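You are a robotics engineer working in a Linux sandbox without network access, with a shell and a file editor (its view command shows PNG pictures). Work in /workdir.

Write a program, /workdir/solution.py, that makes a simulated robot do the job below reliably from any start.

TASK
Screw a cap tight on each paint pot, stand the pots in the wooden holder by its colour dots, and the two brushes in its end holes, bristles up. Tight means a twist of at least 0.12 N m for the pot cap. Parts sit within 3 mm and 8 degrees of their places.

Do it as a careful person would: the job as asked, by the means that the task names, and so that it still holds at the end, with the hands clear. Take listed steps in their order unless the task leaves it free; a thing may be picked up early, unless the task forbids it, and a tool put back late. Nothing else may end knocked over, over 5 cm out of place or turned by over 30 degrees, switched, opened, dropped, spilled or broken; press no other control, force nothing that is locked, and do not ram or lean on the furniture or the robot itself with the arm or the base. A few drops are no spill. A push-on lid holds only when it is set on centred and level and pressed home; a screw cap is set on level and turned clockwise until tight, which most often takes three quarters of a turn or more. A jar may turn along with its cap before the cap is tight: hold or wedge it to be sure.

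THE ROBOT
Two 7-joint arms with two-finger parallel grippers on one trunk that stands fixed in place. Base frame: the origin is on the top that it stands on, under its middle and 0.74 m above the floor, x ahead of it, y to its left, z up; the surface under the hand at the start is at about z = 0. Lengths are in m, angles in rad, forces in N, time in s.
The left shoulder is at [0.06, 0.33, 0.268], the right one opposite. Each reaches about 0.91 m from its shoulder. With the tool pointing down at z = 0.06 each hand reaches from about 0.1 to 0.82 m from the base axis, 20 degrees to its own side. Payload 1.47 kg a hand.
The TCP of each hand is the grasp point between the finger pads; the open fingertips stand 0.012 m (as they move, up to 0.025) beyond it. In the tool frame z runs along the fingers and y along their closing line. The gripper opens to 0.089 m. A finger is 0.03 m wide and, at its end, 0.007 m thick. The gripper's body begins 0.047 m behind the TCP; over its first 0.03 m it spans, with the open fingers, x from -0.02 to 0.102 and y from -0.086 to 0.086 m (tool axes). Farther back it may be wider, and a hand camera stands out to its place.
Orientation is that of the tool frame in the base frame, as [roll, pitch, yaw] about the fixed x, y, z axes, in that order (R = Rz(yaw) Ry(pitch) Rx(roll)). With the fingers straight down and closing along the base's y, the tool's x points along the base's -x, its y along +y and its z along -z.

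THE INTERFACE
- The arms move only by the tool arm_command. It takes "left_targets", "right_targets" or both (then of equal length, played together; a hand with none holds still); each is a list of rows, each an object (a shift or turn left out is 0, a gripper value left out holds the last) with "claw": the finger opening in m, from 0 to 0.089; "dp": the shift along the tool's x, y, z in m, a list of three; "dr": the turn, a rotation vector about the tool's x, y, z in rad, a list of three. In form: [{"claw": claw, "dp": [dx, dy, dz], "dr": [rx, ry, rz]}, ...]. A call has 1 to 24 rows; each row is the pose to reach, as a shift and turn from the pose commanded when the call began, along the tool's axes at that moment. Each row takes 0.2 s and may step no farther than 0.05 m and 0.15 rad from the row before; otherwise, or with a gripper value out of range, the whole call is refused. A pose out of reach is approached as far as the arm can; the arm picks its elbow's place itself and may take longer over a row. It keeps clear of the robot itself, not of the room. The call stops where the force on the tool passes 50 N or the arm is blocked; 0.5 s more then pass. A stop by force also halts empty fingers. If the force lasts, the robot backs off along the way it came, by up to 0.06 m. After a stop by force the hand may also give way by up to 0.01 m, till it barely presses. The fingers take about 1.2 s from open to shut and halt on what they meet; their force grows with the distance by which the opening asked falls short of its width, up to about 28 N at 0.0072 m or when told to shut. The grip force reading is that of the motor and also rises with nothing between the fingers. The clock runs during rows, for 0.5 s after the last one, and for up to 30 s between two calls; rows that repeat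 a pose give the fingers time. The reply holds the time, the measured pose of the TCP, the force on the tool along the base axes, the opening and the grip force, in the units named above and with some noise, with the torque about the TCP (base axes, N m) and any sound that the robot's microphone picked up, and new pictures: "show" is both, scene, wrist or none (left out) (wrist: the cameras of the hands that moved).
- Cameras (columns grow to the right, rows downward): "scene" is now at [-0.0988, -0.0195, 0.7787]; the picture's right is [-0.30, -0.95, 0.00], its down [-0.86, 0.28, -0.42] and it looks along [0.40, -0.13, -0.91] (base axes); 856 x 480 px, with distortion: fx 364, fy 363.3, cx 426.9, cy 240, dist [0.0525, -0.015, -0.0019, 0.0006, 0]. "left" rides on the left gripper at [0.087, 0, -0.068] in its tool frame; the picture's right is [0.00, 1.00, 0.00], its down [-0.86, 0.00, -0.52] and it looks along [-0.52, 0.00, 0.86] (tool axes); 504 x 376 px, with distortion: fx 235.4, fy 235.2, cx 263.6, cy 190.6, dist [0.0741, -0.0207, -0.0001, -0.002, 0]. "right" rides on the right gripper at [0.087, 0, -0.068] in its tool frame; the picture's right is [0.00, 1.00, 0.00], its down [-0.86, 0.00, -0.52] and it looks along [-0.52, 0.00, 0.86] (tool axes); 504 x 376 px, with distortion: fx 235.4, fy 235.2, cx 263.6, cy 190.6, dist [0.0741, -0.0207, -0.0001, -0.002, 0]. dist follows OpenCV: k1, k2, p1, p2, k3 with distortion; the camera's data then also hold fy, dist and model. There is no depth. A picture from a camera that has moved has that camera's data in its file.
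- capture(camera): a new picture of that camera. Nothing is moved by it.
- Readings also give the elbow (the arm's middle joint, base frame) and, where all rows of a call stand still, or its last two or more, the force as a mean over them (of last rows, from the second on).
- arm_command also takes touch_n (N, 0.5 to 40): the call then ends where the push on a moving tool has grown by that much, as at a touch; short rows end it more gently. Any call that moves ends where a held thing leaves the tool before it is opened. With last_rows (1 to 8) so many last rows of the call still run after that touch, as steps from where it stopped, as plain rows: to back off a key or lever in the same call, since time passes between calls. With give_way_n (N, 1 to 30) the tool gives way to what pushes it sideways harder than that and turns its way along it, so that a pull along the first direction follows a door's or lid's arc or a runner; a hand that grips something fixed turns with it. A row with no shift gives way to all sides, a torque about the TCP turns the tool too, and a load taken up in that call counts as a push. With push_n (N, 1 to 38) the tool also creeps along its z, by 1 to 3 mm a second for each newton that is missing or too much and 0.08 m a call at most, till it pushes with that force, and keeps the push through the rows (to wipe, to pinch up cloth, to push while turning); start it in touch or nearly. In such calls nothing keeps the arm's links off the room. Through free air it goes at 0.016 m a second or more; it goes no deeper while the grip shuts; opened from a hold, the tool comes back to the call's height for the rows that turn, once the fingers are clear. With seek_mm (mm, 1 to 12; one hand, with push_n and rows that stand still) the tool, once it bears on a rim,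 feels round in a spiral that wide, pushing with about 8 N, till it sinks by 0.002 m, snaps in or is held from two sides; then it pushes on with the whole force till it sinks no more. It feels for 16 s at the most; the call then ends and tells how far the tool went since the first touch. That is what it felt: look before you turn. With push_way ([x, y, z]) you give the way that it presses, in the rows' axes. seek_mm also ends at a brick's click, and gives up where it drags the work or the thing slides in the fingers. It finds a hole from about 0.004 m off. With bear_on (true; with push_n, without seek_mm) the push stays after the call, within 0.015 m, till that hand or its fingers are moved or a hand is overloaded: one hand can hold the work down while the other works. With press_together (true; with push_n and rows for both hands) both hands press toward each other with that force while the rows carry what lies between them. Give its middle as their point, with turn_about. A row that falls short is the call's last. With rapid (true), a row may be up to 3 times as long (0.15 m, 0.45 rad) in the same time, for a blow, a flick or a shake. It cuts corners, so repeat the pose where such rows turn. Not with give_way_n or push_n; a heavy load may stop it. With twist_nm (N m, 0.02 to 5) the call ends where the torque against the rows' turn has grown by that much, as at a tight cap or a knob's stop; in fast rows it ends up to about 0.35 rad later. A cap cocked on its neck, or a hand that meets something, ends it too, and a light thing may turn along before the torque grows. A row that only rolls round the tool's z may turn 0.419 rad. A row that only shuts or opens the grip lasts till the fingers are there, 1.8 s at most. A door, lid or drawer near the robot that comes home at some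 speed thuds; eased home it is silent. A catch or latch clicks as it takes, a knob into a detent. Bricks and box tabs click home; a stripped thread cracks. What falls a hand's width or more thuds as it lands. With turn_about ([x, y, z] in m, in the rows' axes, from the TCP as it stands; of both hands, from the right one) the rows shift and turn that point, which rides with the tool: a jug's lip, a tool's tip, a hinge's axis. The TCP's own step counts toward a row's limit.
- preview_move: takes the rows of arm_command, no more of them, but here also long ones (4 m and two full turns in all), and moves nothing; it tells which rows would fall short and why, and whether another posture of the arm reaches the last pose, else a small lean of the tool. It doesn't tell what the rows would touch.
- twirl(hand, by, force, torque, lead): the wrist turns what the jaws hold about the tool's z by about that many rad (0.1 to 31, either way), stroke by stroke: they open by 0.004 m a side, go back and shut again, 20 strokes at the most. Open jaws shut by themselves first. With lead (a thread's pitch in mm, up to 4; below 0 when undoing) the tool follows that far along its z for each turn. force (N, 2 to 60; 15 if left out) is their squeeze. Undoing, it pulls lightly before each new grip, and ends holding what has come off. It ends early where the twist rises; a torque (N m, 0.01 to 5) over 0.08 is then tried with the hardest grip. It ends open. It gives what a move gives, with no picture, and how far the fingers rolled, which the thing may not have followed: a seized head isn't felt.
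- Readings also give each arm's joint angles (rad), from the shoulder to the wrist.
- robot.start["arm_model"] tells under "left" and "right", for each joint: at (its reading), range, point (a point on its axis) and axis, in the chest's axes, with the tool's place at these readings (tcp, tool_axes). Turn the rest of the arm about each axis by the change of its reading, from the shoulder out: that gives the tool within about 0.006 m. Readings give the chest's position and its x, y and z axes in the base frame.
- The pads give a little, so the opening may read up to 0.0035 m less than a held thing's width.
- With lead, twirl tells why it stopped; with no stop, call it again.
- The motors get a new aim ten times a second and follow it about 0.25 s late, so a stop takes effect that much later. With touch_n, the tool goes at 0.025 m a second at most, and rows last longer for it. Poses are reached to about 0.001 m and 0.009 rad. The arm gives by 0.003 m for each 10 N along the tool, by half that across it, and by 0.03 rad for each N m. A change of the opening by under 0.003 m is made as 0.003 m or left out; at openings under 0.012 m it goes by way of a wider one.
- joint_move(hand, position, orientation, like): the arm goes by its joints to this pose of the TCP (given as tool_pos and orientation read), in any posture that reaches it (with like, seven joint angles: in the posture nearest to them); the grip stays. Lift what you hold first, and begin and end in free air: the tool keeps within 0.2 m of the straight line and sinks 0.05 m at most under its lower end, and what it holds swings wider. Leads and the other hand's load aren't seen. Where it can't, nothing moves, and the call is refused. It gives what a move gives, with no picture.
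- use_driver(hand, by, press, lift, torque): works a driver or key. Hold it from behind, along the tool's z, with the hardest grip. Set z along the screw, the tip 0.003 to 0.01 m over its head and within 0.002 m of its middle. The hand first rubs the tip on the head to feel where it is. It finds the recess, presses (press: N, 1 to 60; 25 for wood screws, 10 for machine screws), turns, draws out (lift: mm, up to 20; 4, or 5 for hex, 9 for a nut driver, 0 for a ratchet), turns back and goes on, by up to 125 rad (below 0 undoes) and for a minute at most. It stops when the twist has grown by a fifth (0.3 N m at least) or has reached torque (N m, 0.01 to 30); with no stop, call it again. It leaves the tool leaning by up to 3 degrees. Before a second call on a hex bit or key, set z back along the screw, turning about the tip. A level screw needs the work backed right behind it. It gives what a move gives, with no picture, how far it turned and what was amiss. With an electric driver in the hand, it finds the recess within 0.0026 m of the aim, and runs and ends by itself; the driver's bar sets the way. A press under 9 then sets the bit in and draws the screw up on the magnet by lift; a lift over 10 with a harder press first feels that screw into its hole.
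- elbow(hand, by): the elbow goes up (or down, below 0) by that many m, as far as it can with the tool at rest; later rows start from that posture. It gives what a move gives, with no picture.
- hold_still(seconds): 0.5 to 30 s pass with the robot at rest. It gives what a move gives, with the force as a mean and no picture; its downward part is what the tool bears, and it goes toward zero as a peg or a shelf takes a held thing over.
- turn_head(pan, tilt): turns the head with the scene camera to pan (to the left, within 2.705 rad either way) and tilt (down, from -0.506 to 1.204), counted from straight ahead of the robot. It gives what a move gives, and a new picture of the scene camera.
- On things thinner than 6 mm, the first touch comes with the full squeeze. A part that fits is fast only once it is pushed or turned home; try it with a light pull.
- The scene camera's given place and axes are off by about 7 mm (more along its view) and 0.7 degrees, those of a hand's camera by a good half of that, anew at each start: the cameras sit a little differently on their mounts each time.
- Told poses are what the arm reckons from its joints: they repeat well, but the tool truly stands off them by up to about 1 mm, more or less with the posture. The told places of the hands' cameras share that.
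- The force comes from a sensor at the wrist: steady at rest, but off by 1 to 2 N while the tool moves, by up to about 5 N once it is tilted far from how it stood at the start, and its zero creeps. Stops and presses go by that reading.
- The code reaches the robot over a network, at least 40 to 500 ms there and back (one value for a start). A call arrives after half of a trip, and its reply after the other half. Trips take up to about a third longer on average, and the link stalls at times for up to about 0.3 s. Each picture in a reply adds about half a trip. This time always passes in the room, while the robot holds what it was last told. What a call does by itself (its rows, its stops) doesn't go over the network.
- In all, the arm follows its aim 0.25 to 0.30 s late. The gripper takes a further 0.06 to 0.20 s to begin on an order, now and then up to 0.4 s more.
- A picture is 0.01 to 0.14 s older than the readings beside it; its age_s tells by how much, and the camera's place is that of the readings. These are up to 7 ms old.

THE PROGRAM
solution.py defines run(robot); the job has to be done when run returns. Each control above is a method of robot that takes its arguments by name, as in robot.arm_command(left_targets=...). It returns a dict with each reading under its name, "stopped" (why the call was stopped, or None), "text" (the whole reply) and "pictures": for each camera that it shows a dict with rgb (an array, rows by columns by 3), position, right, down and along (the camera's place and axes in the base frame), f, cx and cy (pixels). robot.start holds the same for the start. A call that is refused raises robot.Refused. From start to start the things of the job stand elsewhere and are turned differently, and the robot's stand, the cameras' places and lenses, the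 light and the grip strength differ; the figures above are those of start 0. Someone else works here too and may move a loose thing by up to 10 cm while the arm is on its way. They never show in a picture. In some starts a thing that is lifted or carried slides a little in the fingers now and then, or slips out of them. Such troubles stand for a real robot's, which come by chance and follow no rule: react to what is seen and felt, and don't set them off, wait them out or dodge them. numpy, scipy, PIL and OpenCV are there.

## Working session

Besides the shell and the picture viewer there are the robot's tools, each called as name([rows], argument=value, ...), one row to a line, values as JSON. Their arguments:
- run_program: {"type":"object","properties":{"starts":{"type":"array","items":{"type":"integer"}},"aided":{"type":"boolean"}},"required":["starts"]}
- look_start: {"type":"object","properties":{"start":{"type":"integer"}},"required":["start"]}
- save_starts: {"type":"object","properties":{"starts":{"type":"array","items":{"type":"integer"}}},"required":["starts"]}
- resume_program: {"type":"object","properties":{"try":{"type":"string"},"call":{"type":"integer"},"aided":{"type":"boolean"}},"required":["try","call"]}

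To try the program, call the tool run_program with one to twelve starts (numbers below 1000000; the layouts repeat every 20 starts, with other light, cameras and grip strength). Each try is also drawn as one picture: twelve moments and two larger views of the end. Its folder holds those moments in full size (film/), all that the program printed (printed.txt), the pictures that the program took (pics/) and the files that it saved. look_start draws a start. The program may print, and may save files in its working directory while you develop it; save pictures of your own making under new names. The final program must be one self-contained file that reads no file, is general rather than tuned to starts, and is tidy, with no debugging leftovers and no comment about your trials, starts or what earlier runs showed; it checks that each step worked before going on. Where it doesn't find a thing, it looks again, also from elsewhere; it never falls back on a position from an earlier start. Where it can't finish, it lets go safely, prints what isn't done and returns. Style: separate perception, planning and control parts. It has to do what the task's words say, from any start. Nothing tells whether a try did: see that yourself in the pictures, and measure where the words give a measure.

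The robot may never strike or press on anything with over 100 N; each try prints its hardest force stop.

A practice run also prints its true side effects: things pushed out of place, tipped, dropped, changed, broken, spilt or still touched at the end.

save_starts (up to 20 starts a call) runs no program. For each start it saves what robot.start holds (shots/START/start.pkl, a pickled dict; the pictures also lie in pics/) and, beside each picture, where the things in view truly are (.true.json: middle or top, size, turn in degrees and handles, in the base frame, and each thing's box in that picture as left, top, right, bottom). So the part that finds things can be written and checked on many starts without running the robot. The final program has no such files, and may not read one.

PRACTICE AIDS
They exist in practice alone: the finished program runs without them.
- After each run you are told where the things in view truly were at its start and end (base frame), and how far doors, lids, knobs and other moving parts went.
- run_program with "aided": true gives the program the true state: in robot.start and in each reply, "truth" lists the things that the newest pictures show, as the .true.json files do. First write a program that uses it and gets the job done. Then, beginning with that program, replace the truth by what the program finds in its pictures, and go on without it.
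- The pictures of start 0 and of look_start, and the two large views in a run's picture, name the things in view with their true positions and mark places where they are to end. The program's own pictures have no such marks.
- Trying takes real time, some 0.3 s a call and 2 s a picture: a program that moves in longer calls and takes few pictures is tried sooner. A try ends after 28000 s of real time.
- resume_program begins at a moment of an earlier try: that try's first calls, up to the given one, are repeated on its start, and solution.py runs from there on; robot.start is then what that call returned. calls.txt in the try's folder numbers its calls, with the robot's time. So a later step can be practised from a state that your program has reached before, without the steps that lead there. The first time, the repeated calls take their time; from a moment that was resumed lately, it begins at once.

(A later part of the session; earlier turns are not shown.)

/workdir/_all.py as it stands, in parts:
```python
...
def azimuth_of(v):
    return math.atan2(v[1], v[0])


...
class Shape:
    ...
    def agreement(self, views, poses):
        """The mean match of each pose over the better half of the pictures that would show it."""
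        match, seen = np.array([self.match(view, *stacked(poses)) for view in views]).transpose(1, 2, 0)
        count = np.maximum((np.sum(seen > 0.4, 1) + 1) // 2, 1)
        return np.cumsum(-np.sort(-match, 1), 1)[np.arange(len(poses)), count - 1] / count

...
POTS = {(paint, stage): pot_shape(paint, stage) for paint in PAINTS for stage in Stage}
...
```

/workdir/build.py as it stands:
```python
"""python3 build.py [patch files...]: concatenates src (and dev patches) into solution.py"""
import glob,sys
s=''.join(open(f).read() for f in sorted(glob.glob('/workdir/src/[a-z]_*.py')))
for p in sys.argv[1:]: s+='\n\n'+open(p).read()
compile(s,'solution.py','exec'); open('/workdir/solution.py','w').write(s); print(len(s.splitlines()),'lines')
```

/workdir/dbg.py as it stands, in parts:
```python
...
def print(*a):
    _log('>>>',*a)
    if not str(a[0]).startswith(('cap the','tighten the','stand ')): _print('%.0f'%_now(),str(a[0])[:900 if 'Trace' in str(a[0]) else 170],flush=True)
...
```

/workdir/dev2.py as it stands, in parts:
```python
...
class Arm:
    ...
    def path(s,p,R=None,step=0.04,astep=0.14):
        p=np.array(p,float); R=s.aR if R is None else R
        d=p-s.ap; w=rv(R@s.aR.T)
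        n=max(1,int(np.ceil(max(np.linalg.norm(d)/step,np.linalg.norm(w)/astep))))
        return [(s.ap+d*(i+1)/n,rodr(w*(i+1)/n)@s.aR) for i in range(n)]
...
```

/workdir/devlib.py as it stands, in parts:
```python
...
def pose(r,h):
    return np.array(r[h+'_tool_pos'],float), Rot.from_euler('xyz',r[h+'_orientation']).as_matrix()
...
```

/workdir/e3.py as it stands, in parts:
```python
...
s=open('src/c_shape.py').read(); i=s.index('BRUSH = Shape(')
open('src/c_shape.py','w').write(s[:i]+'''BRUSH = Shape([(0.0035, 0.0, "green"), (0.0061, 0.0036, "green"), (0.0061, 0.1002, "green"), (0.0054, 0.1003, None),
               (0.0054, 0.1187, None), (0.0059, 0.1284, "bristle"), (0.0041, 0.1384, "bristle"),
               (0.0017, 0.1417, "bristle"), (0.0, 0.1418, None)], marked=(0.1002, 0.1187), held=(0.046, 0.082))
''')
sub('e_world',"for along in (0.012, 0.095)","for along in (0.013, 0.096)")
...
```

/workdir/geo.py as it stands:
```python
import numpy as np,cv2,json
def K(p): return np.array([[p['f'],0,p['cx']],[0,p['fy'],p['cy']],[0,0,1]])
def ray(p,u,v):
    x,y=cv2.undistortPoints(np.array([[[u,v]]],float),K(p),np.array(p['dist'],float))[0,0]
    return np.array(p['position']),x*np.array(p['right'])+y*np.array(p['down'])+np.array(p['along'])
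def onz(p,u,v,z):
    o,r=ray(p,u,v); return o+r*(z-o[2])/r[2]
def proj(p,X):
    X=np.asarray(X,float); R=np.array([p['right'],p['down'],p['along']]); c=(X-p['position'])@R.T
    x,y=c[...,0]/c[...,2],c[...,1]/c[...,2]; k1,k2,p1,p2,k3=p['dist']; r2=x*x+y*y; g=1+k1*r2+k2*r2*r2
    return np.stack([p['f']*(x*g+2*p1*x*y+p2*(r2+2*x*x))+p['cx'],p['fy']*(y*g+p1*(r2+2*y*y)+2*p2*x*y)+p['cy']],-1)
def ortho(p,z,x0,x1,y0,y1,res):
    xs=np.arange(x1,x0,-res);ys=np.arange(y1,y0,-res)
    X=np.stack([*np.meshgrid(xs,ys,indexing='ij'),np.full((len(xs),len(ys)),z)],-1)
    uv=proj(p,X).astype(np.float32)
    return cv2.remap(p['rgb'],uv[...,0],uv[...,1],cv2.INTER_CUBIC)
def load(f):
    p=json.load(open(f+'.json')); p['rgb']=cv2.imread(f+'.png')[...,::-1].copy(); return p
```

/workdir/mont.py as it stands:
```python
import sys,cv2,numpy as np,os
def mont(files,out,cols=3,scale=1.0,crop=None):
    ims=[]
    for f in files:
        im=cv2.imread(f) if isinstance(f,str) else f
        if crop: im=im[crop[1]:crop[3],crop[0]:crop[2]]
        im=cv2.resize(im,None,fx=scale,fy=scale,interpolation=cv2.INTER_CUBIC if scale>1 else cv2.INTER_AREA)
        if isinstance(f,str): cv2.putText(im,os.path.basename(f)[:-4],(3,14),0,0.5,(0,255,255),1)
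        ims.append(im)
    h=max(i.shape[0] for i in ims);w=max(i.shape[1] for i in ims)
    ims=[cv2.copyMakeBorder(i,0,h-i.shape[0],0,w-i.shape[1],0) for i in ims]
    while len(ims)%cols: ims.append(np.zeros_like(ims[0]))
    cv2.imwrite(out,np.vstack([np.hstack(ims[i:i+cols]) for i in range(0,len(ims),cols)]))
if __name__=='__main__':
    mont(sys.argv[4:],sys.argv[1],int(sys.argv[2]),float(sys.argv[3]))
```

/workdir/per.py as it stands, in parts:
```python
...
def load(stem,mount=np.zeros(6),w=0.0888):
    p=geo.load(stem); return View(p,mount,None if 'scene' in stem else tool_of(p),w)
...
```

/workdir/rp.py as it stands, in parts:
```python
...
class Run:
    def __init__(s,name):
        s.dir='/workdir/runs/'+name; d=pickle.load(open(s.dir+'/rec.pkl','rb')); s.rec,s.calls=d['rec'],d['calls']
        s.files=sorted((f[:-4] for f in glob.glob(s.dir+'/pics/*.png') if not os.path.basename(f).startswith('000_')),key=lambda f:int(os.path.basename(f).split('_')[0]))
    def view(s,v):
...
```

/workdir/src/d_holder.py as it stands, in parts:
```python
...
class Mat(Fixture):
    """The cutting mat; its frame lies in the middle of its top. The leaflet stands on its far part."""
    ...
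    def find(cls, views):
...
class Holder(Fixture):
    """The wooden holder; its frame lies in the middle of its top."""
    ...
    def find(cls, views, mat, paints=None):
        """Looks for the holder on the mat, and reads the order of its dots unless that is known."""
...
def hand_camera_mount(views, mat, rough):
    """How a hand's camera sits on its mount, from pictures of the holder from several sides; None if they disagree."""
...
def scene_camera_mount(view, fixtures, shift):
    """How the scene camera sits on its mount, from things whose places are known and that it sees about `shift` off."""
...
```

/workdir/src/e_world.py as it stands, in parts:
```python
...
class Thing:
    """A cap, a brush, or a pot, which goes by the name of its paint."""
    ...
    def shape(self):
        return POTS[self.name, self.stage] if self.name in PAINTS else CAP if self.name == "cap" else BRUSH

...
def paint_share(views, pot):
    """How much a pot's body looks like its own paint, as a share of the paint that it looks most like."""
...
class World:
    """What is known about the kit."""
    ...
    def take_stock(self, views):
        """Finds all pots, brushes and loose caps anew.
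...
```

View /workdir/m.png

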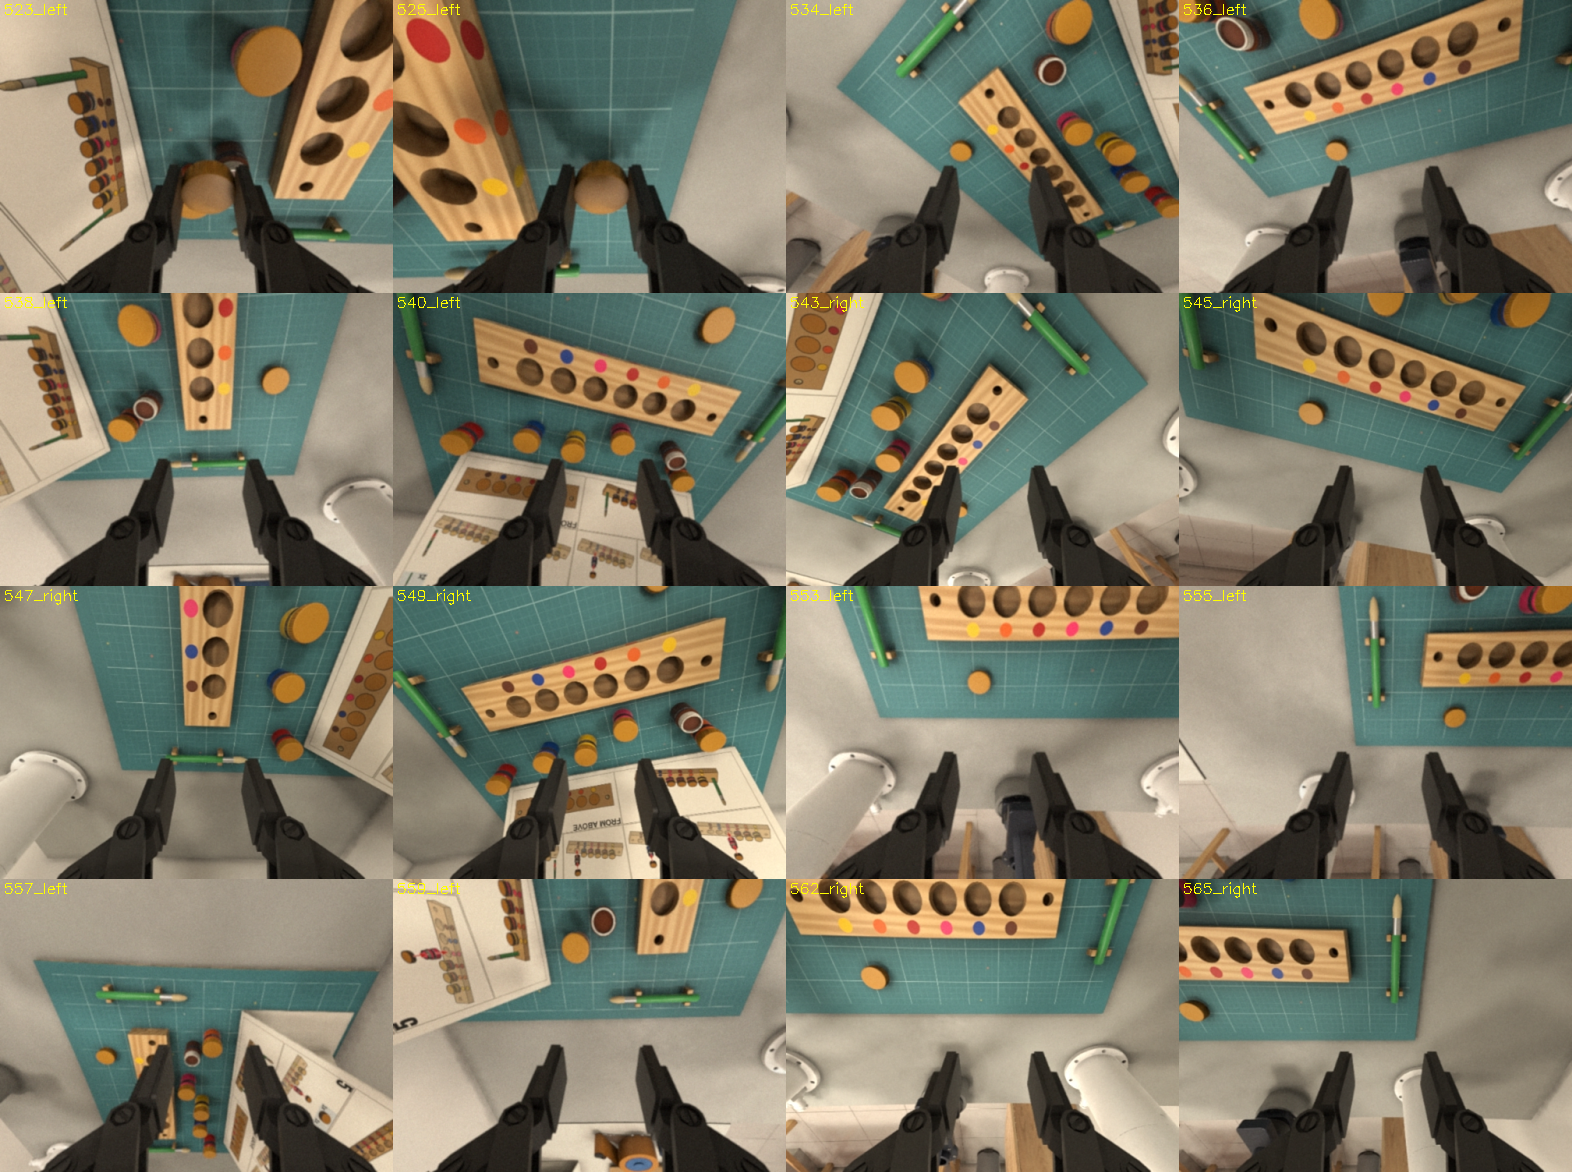

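```bash
cd /workdir && cat > rq.py <<'EOF'
"""replay helpers for runs without rec.pkl"""
from per import *
class Plain:
    def __init__(s,name):
        s.dir='/workdir/runs/'+name
        s.files={int(os.path.basename(f).split('_')[0]):f[:-4] for f in glob.glob(s.dir+'/pics/*.png') if not os.path.basename(f).startswith('000_')}
        s.n=sorted(s.files); s.scenes=[n for n in s.n if 'scene' in s.files[n]]
        s.mount={k:np.zeros(6) for k in('left','right','scene')}
        w=s.world=World(); scene=s.view(s.n[0]); w.mat=Mat.find([scene]); rough=Holder.find([scene],w.mat)
        first=s.n[1:9]
        for side in('left','right'):
            s.mount[side]=hand_camera_mount([s.view(n) for n in first if side in s.files[n]],w.mat,rough)
        close=[s.view(n) for n in first]
        w.mat,w.holder=Mat.find(close),Holder.find(close,w.mat)
        s.mount['scene']=scene_camera_mount(scene,[w.mat,w.holder],rough.pose.pos-w.holder.pose.pos)
    def view(s,n,w=0.088):
        f=s.files[n]; v=load(f,s.mount[f.split('_')[-1]],w); v._pic=n; return v
    def survey(s,k,count=8,w=0.088):
        i=s.n.index(s.scenes[k]); ns=s.n[i+1:i+1+count]
        return [s.view(n,w[s.files[n].split('_')[-1]] if isinstance(w,dict) else w) for n in ns]+[s.view(s.scenes[k])]
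def show(w):
    for t in w.things: print('  ',t,t.stage,t.pose.pos*1e3,'t%.1f'%np.degrees(t.pose.tilt))
EOF
cat > t_q1.py <<'EOF'
from rq import *
R=Plain('027_start210'); w=R.world
w.take_stock(R.survey(0)); show(w)
oj=World._judge
def j(self,views,shape,guess):
    m,p=oj(self,views,shape,guess)
    k=[k for k,s in POTS.items() if s is shape]
    if k and m>0.2 and k[0][0] in('orange','brown'):
        t=Thing(k[0][0],p,k[0][1]); print('     judge',k[0][0],int(k[0][1]),p.pos*1e3,'t%.0f'%np.degrees(p.tilt),'m %.2f agree %.2f share %.2f'%(m,shape.agreement(views,[p])[0],paint_share(views,t)))
    return m,p
World._judge=j
for c in (8,12,16):
    print(c); w.take_stock(R.survey(1,c,dict(left=0.046,right=0.046))); show(w)
EOF
python3 t_q1.py 2>&1 | head -90
```

```text
   yellow pot 0 [458.66 -58.78  30.95] t0.0
   orange pot 0 [479.87 133.46  30.95] t0.0
   red pot 0 [ 487.29 -224.27   30.95] t0.0
   pink pot 0 [426.85   7.03  30.95] t0.0
   blue pot 0 [ 458.6  -127.18   30.95] t0.0
   brown pot 0 [459.01  77.6   30.95] t0.0
   brush None [ 356.65 -259.49   24.7 ] t90.0
   brush None [357.14 209.55  24.7 ] t90.0
   cap None [ 188.36 -167.71   13.1 ] t22.4
   cap None [192.29 -56.01  14.32] t28.7
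   cap None [192.84  52.02  14.84] t28.8
   cap None [ 242.39 -200.52   15.5 ] t0.0
   cap None [264.15  76.87  15.5 ] t0.0
   cap None [285.16 141.67  16.75] t0.0
8
     judge orange 1 [473.38 127.41  34.1 ] t0 m 0.59 agree 0.65 share 0.60
     judge orange 1 [473.38 127.41  34.1 ] t0 m 0.59 agree 0.65 share 0.60
     judge orange 4 [473.56 127.34  32.15] t0 m 0.69 agree 0.68 share 0.58
     judge orange 1 [473.38 127.42  34.1 ] t0 m 0.59 agree 0.65 share 0.60
     judge orange 4 [473.56 127.34  32.15] t0 m 0.69 agree 0.68 share 0.58
     judge orange 1 [ 483.26 -219.27   34.1 ] t0 m 0.59 agree 0.57 share 0.21
     judge orange 4 [ 482.91 -218.68   32.15] t0 m 0.73 agree 0.69 share 0.23
     judge brown 1 [473.37 127.41  34.1 ] t0 m 0.62 agree 0.70 share 1.00
     judge brown 4 [473.56 127.33  32.15] t0 m 0.71 agree 0.72 share 1.00
     judge brown 0 [437.81 100.05  30.95] t0 m 0.68 agree 0.74 share 1.00
     judge brown 1 [453.61 109.35  38.89] t91 m 0.34 agree 0.55 share 1.00
     judge brown 4 [457.52 112.51  41.42] t72 m 0.32 agree 0.57 share 1.00
   yellow pot 4 [457.45 -56.91  32.15] t0.0
   red pot 1 [ 483.26 -219.28   34.1 ] t0.0
   pink pot 4 [426.22  10.36  32.15] t0.0
   blue pot 4 [ 455.58 -124.12   32.15] t0.0
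   brown pot 4 [473.56 127.33  32.15] t0.0
   brush None [ 356.37 -259.63   24.7 ] t90.0
   brush None [356.77 210.53  24.7 ] t90.0
   cap None [264.14  75.83  15.5 ] t0.0
12
     judge orange 1 [473.54 127.24  34.1 ] t0 m 0.60 agree 0.66 share 0.65
     judge orange 4 [473.65 127.4   32.15] t0 m 0.70 agree 0.69 share 0.64
     judge orange 1 [473.54 127.24  34.1 ] t0 m 0.60 agree 0.66 share 0.65
     judge orange 4 [473.65 127.29  32.15] t0 m 0.69 agree 0.69 share 0.64
     judge orange 1 [473.52 127.18  34.1 ] t0 m 0.60 agree 0.66 share 0.65
     judge orange 4 [473.72 127.32  32.15] t0 m 0.70 agree 0.69 share 0.63
     judge orange 1 [ 483.24 -219.32   34.1 ] t0 m 0.58 agree 0.57 share 0.22
     judge orange 4 [ 482.93 -218.72   32.15] t0 m 0.73 agree 0.69 share 0.23
     judge orange 1 [473.54 127.23  34.1 ] t0 m 0.60 agree 0.66 share 0.65
     judge orange 4 [473.65 127.29  32.15] t0 m 0.69 agree 0.69 share 0.64
     judge orange 1 [ 483.23 -219.32   34.1 ] t0 m 0.58 agree 0.57 share 0.22
     judge orange 4 [ 482.93 -218.73   32.15] t0 m 0.73 agree 0.69 share 0.23
     judge brown 1 [473.55 127.24  34.1 ] t0 m 0.62 agree 0.70 share 1.00
     judge brown 4 [473.65 127.29  32.15] t0 m 0.71 agree 0.73 share 1.00
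     judge brown 0 [437.92  99.77  30.95] t0 m 0.68 agree 0.74 share 1.00
     judge brown 1 [454.32 111.93  40.2 ] t82 m 0.33 agree 0.61 share 1.00
     judge brown 4 [457.9  112.18  38.67] t75 m 0.32 agree 0.57 share 1.00
   yellow pot 4 [457.47 -56.95  32.15] t0.0
   red pot 1 [ 483.22 -219.32   34.1 ] t0.0
   pink pot 4 [426.24  10.29  32.15] t0.0
   blue pot 4 [ 455.63 -124.15   32.15] t0.0
   brown pot 4 [473.65 127.29  32.15] t0.0
   brush None [ 356.38 -259.64   24.7 ] t90.0
   brush None [356.92 210.05  24.7 ] t90.0
   cap None [264.13  75.74  15.5 ] t0.0
16
     judge orange 1 [473.55 127.25  34.1 ] t0 m 0.60 agree 0.66 share 0.65
     judge orange 4 [473.65 127.4   32.15] t0 m 0.70 agree 0.69 share 0.64
     judge orange 1 [473.56 127.25  34.1 ] t0 m 0.60 agree 0.66 share 0.65
     judge orange 4 [473.66 127.34  32.15] t0 m 0.70 agree 0.69 share 0.64
     judge orange 1 [473.56 127.22  34.1 ] t0 m 0.60 agree 0.66 share 0.65
     judge orange 4 [473.74 127.38  32.15] t0 m 0.70 agree 0.69 share 0.63
     judge orange 1 [ 483.09 -218.96   34.1 ] t0 m 0.59 agree 0.61 share 0.21
     judge orange 4 [ 482.74 -218.36   32.15] t0 m 0.72 agree 0.69 share 0.21
     judge orange 1 [473.56 127.27  34.1 ] t0 m 0.60 agree 0.66 share 0.65
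     judge orange 4 [473.66 127.34  32.15] t0 m 0.70 agree 0.69 share 0.64
     judge orange 1 [ 482.9 -218.9   34.1] t0 m 0.59 agree 0.61 share 0.22
     judge orange 4 [ 482.74 -218.35   32.15] t0 m 0.72 agree 0.69 share 0.21
     judge brown 1 [473.57 127.27  34.1 ] t0 m 0.62 agree 0.70 share 1.00
     judge brown 4 [473.66 127.34  32.15] t0 m 0.72 agree 0.73 share 1.00
     judge brown 0 [437.89  99.81  30.95] t0 m 0.67 agree 0.73 share 1.00
     judge brown 1 [454.32 111.93  40.2 ] t82 m 0.33 agree 0.61 share 1.00
     judge brown 4 [457.71 111.68  40.88] t74 m 0.29 agree 0.57 share 1.00
   yellow pot 4 [457.46 -56.9   32.15] t0.0
   red pot 1 [ 482.9  -218.91   34.1 ] t0.0
   pink pot 4 [426.23  10.33  32.15] t0.0
   blue pot 4 [ 455.63 -124.14   32.15] t0.0
   brown pot 4 [473.66 127.34  32.15] t0.0
   brush None [ 356.6  -259.43   24.7 ] t90.0
   brush None [356.91 210.05  24.7 ] t90.0
   cap None [264.1   75.79  15.5 ] t0.0
```

```bash
cd /workdir && ls runs/027_start215/pics | grep png | sed 's/.png//; s/_left/L/; s/_right/R/; s/_scene/S\n/' | tr '\n' ' ' | sed 's/S /S\n/g'
```

```text
000L 000R 000S
 004S
 006L 010L 013L 017L 022R 025R 029R 032R 037R 043R 046R 048R 055R 070R 085R 095R 1000L 1004L 100R 1017L 1026R 1031R 1033R 1035R 1044L 1049L 1052L 1054L 1063R 1068R 1070R 1072R 1078R 1083R 1085R 1087R 1093R 1098R 1100R 1102R 1105R 1114L 1120L 1124L 1126L 1134R 1139R 1143R 1145R 1148R 114R 1154S
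 1156L 1158L 1160L 1162L 1165R 1167R 1169R 1171R 121R 127R 129R 132R 142L 155L 169L 178L 182L 196L 205L 209L 215L 217L 219L 226S
 228L 230L 232L 234L 237R 240R 242R 244R 249R 254R 258R 267R 272R 274R 276R 279R 283R 286R 289R 291R 294R 298R 306S
 308L 310L 312L 314L 317R 319R 321R 323R 329L 334L 335L 342S
 344L 346L 348L 350L 353R 355R 357R 359R 365L 370L 372L 382R 387R 389R 391R 399R 411R 422R 434R 445R 452R 457R 475R 482R 487R 489R 491R 499R 514L 527R 541L 549L 553L 565L 574R 579R 581R 583R 586R 589R 592R 595R 598R 600R 605R 612S
 614L 616L 618L 620L 623R 625R 627R 629R 634R 639R 641R 643R 646R 649R 652R 655R 657R 660R 664R 671S
 673L 675L 677L 679L 682R 684R 686R 688R 691R 697R 699R 701R 704R 707R 710R 712R 715R 718R 720R 724R 731S
 733L 735L 737L 739L 742R 744R 746R 748R 753L 759L 761L 763L 766L 769L 772L 774L 777L 780L 784L 791S
 793L 795L 797L 799L 802R 804R 806R 808R 813L 818L 821L 823L 826L 829L 832L 835L 838L 842L 849S
 851L 853L 855L 857L 860R 862R 864R 866R 870R 875R 877R 879R 883R 886R 889R 892R 894R 897R 899R 903R 910S
 912L 914L 916L 918L 921R 923R 925R 927R 930R 935R 937R 947L 952L 954L 956L 959L 967L 979L 991L 
```

View /workdir/runs/027_start215/film.png

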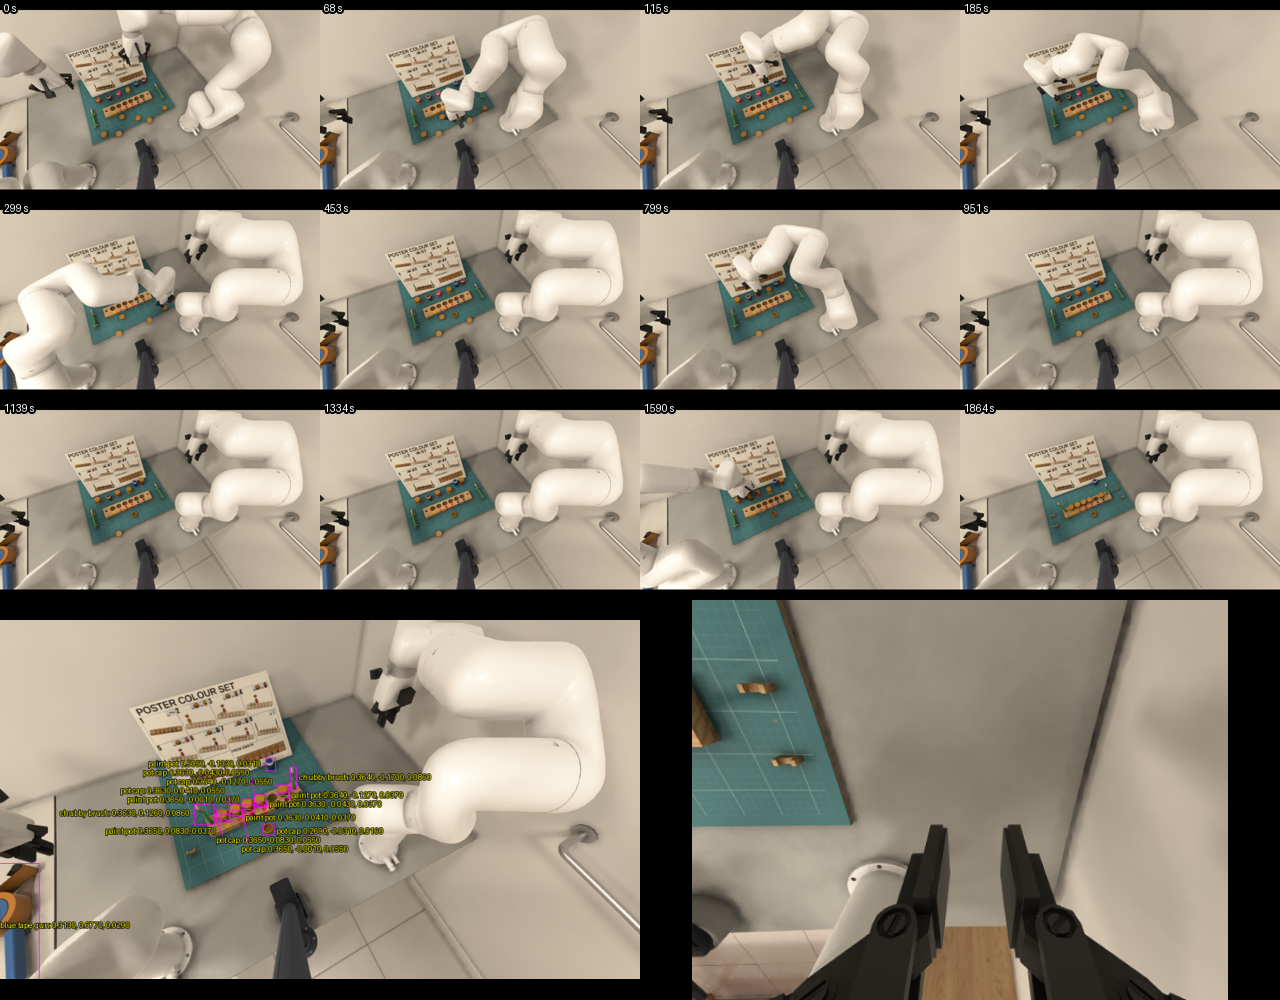

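```bash
cd /workdir && P=runs/027_start215/pics && python3 mont.py m.png 4 0.78 $P/{196_left,205_left,209_left,215_left,217_left,219_left,249_right,254_right,258_right,267_right,272_right,274_right,276_right,298_right,574_right,579_right}.png
```

```text
(no output)
```

View /workdir/m.png

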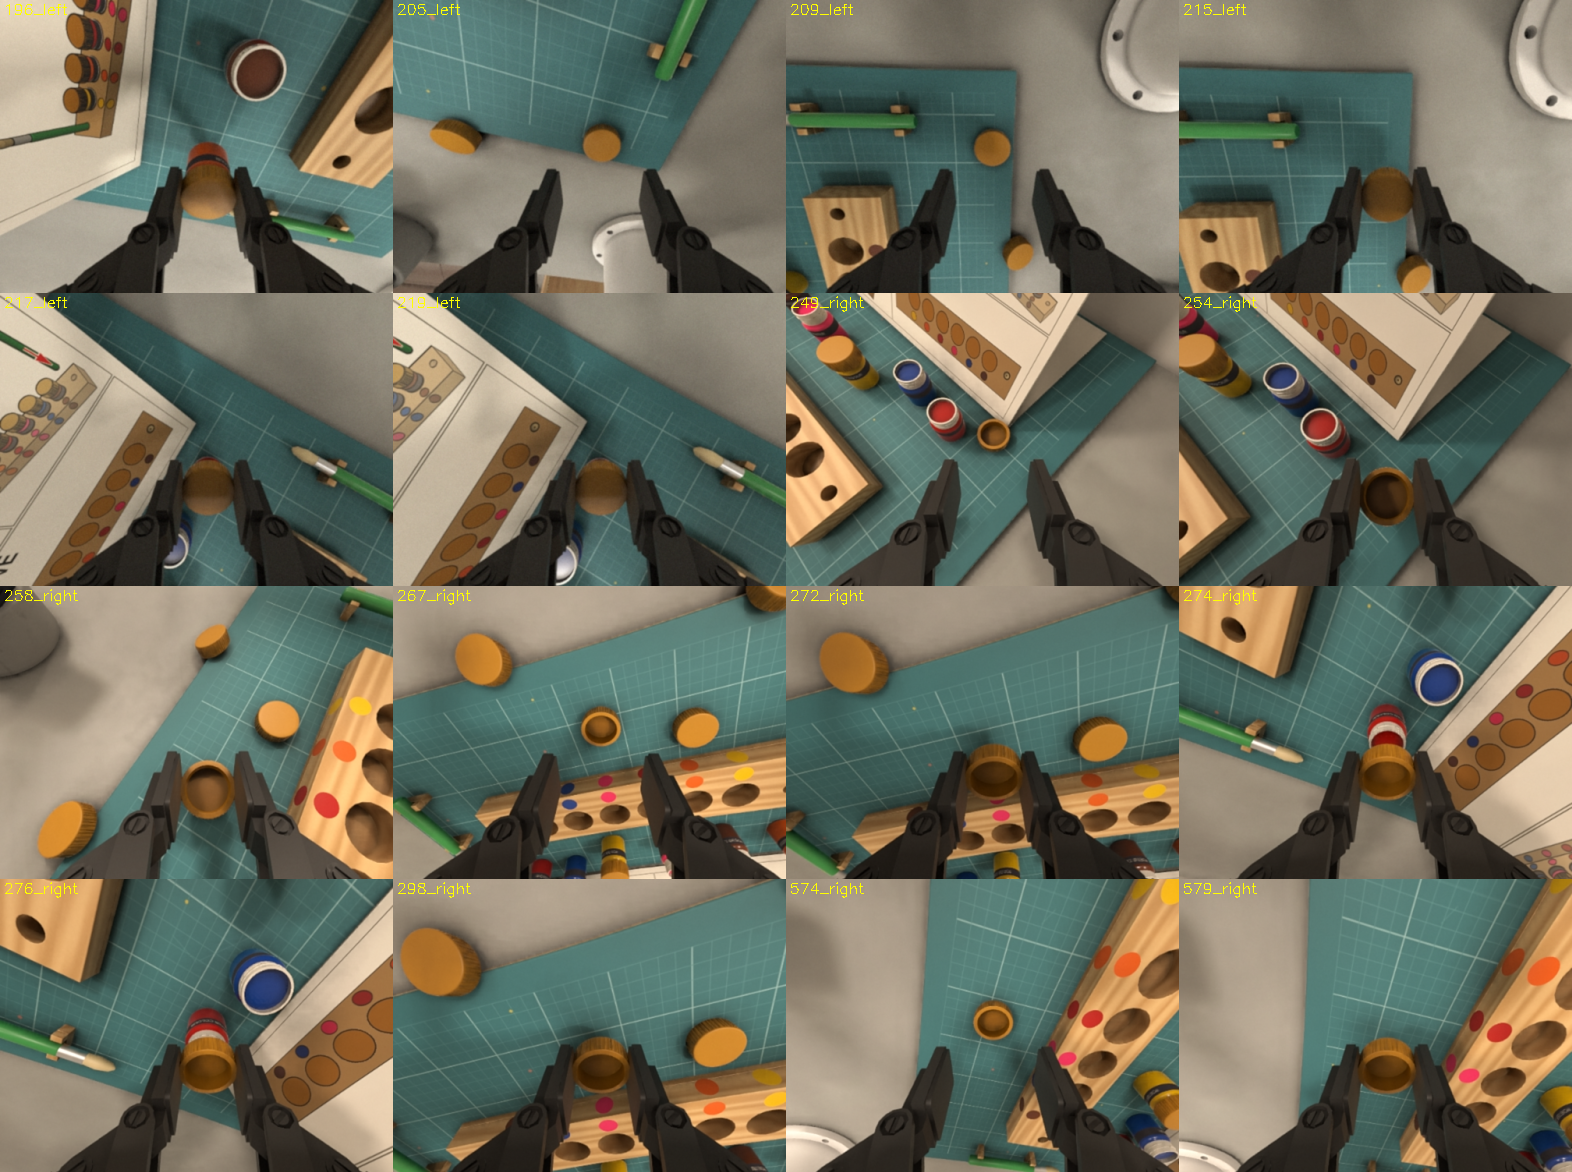

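```bash
cd /workdir && sed -n '200,226p' runs/027_start215/calls.txt | tr '\n' ';'; echo; cat > t_q2.py <<'EOF'
from rq import *
R=Plain('027_start215'); w=R.world
w.take_stock(R.survey(0)); show(w)
for n in (205,209,215,217,219,249,254,258,267,272,274,276,329,334,335):
    v=R.view(n); t=v.tool; print(n,R.files[n][-5:],t.pos*1e3,'tilt %.0f'%(180-np.degrees(t.tilt)),'az %.0f'%np.degrees(azimuth_of(t.axes[:,0])),'xz %.2f'%t.axes[2,0])
EOF
python3 t_q2.py; P=runs/027_start215/pics; python3 mont.py m.png 3 1.0 $P/{215_left,217_left,219_left,329_left,334_left,335_left}.png
```

```text
200 339.6 s capture;201 341.8 s joint_move;202 341.8 s capture;203 344.6 s joint_move;204 347.7 s joint_move;205 347.8 s capture;206 349.6 s joint_move;207 349.7 s capture;208 352.4 s joint_move;209 352.5 s capture;210 354.6 s joint_move;211 354.7 s capture;212 382.2 s joint_move;213 383.5 s arm_command;214 384.7 s arm_command;215 384.8 s capture;216 386.5 s arm_command;217 390.3 s arm_command;218 391.8 s arm_command;219 393.0 s arm_command;220 393.1 s capture;221 395.0 s arm_command;222 396.5 s joint_move;223 398.1 s arm_command;224 398.2 s capture;225 400.6 s arm_command;226 401.8 s arm_command;
   yellow pot 0 [459.18 -58.52  30.95] t0.0
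   orange pot 0 [470.13 147.79  30.95] t0.0
   red pot 0 [ 487.15 -196.7    30.95] t0.0
   pink pot 0 [458.37   9.66  30.95] t0.0
   blue pot 0 [ 486.11 -132.19   30.95] t0.0
   brown pot 0 [458.54  77.83  30.95] t0.0
   brush None [ 357.22 -259.33   24.7 ] t90.0
   brush None [356.99 210.42  25.32] t90.5
   cap None [230.97 -43.11  15.5 ] t0.0
   cap None [ 188.43 -104.31   12.26] t22.1
   cap None [226.57 179.92  15.5 ] t0.0
   cap None [ 219.16 -233.06   15.5 ] t0.0
   cap None [192.98  98.11  14.38] t30.9
   cap None [285.27  46.75  15.5 ] t0.0
205 _left [ 218.03 -232.53   97.6 ] tilt 0 az 15 xz -0.00
209 _left [ 216.76 -218.94  100.45] tilt 15 az -90 xz 0.26
215 _left [ 216.92 -223.54   77.78] tilt 15 az -90 xz 0.26
217 _left [ 482.88 -188.93  101.55] tilt 34 az -60 xz 0.56
219 _left [ 482.56 -190.54   84.4 ] tilt 33 az -60 xz 0.55
249 right [ 456.97 -281.49  102.34] tilt 50 az 45 xz 0.77
254 right [ 475.75 -263.74   78.32] tilt 50 az 45 xz 0.77
258 right [265.25 -39.56  63.13] tilt 50 az 120 xz 0.77
267 right [262.16 -34.71  97.13] tilt 0 az 165 xz 0.00
272 right [263.77 -34.06  75.16] tilt 0 az 165 xz 0.00
274 right [ 481.17 -188.89  100.29] tilt 0 az 120 xz 0.00
276 right [ 480.94 -186.44   82.18] tilt 0 az 120 xz 0.00
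329 _left [ 168.06 -103.61   99.66] tilt 8 az 179 xz -0.13
334 _left [ 177.32 -104.76   72.53] tilt 1 az 179 xz -0.02
335 _left [ 177.23 -104.78   72.35] tilt 1 az 179 xz -0.02
```

View /workdir/m.png

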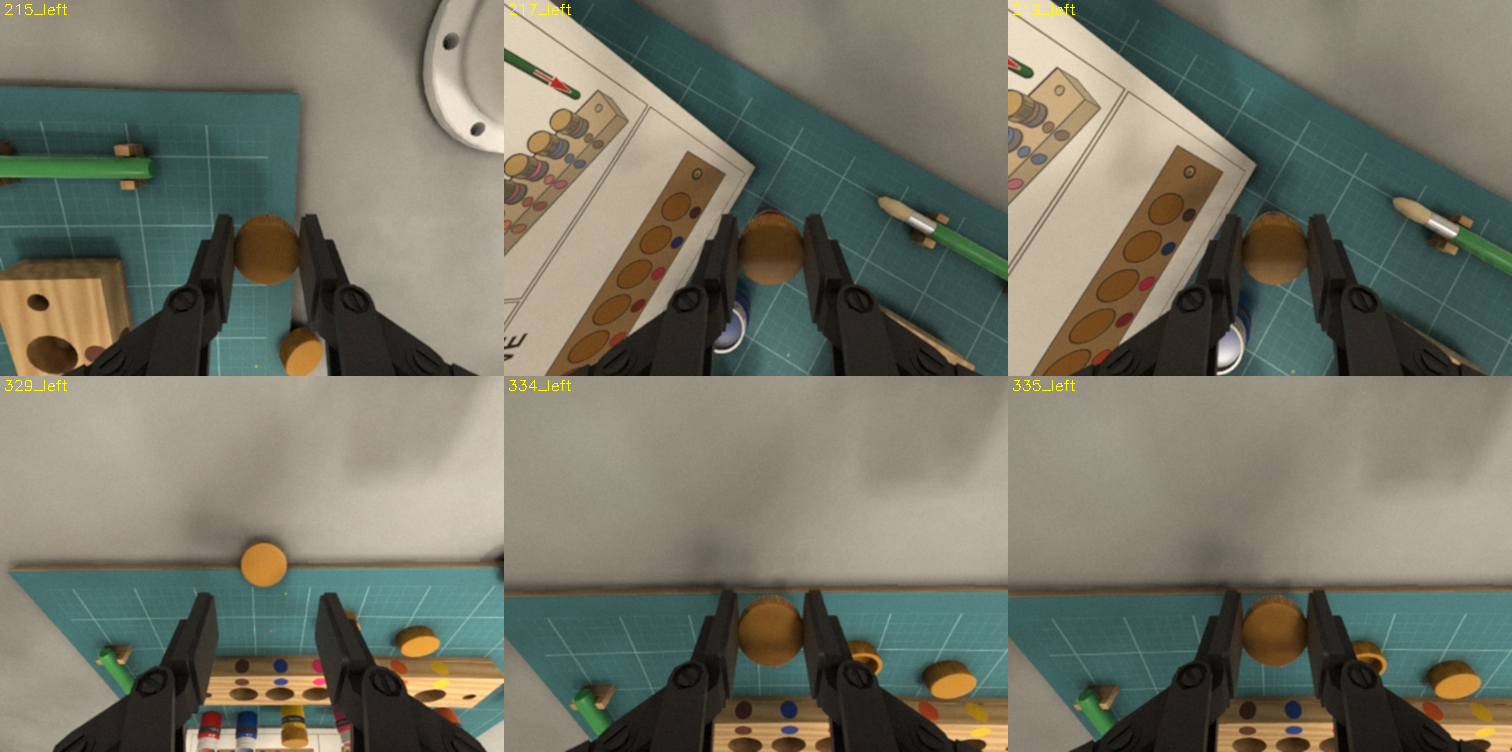

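```bash
cd /workdir && sed -n '172,196p' runs/027_start215/calls.txt | tr '\n' ';'; P=runs/027_start215/pics; python3 - <<'EOF'
from mont import *
P='/workdir/runs/027_start215/pics/'
mont([P+f+'.png' for f in ('043_right','121_right','215_left','217_left','219_left','254_right','272_right','274_right')],'m.png',4,3.0,(200,190,330,300))
EOF
cat p_stop.py; python3 build.py dbg.py p_stop.py
```

```text
172 299.0 s arm_command;173 300.2 s arm_command;174 300.3 s capture;175 303.2 s arm_command;176 306.2 s joint_move;177 308.0 s arm_command;178 308.1 s capture;179 309.8 s arm_command;180 312.7 s arm_command;181 314.1 s arm_command;182 315.4 s arm_command;183 315.4 s capture;184 318.4 s arm_command;185 318.5 s capture;186 320.1 s arm_command;187 320.2 s capture;188 321.9 s arm_command;189 323.2 s arm_command;190 325.8 s arm_command;191 328.4 s arm_command;192 329.3 s arm_command;193 331.6 s joint_move;194 331.7 s capture;195 334.8 s joint_move;196 334.8 s capture;Job.PATIENCE=7
2173 lines
```

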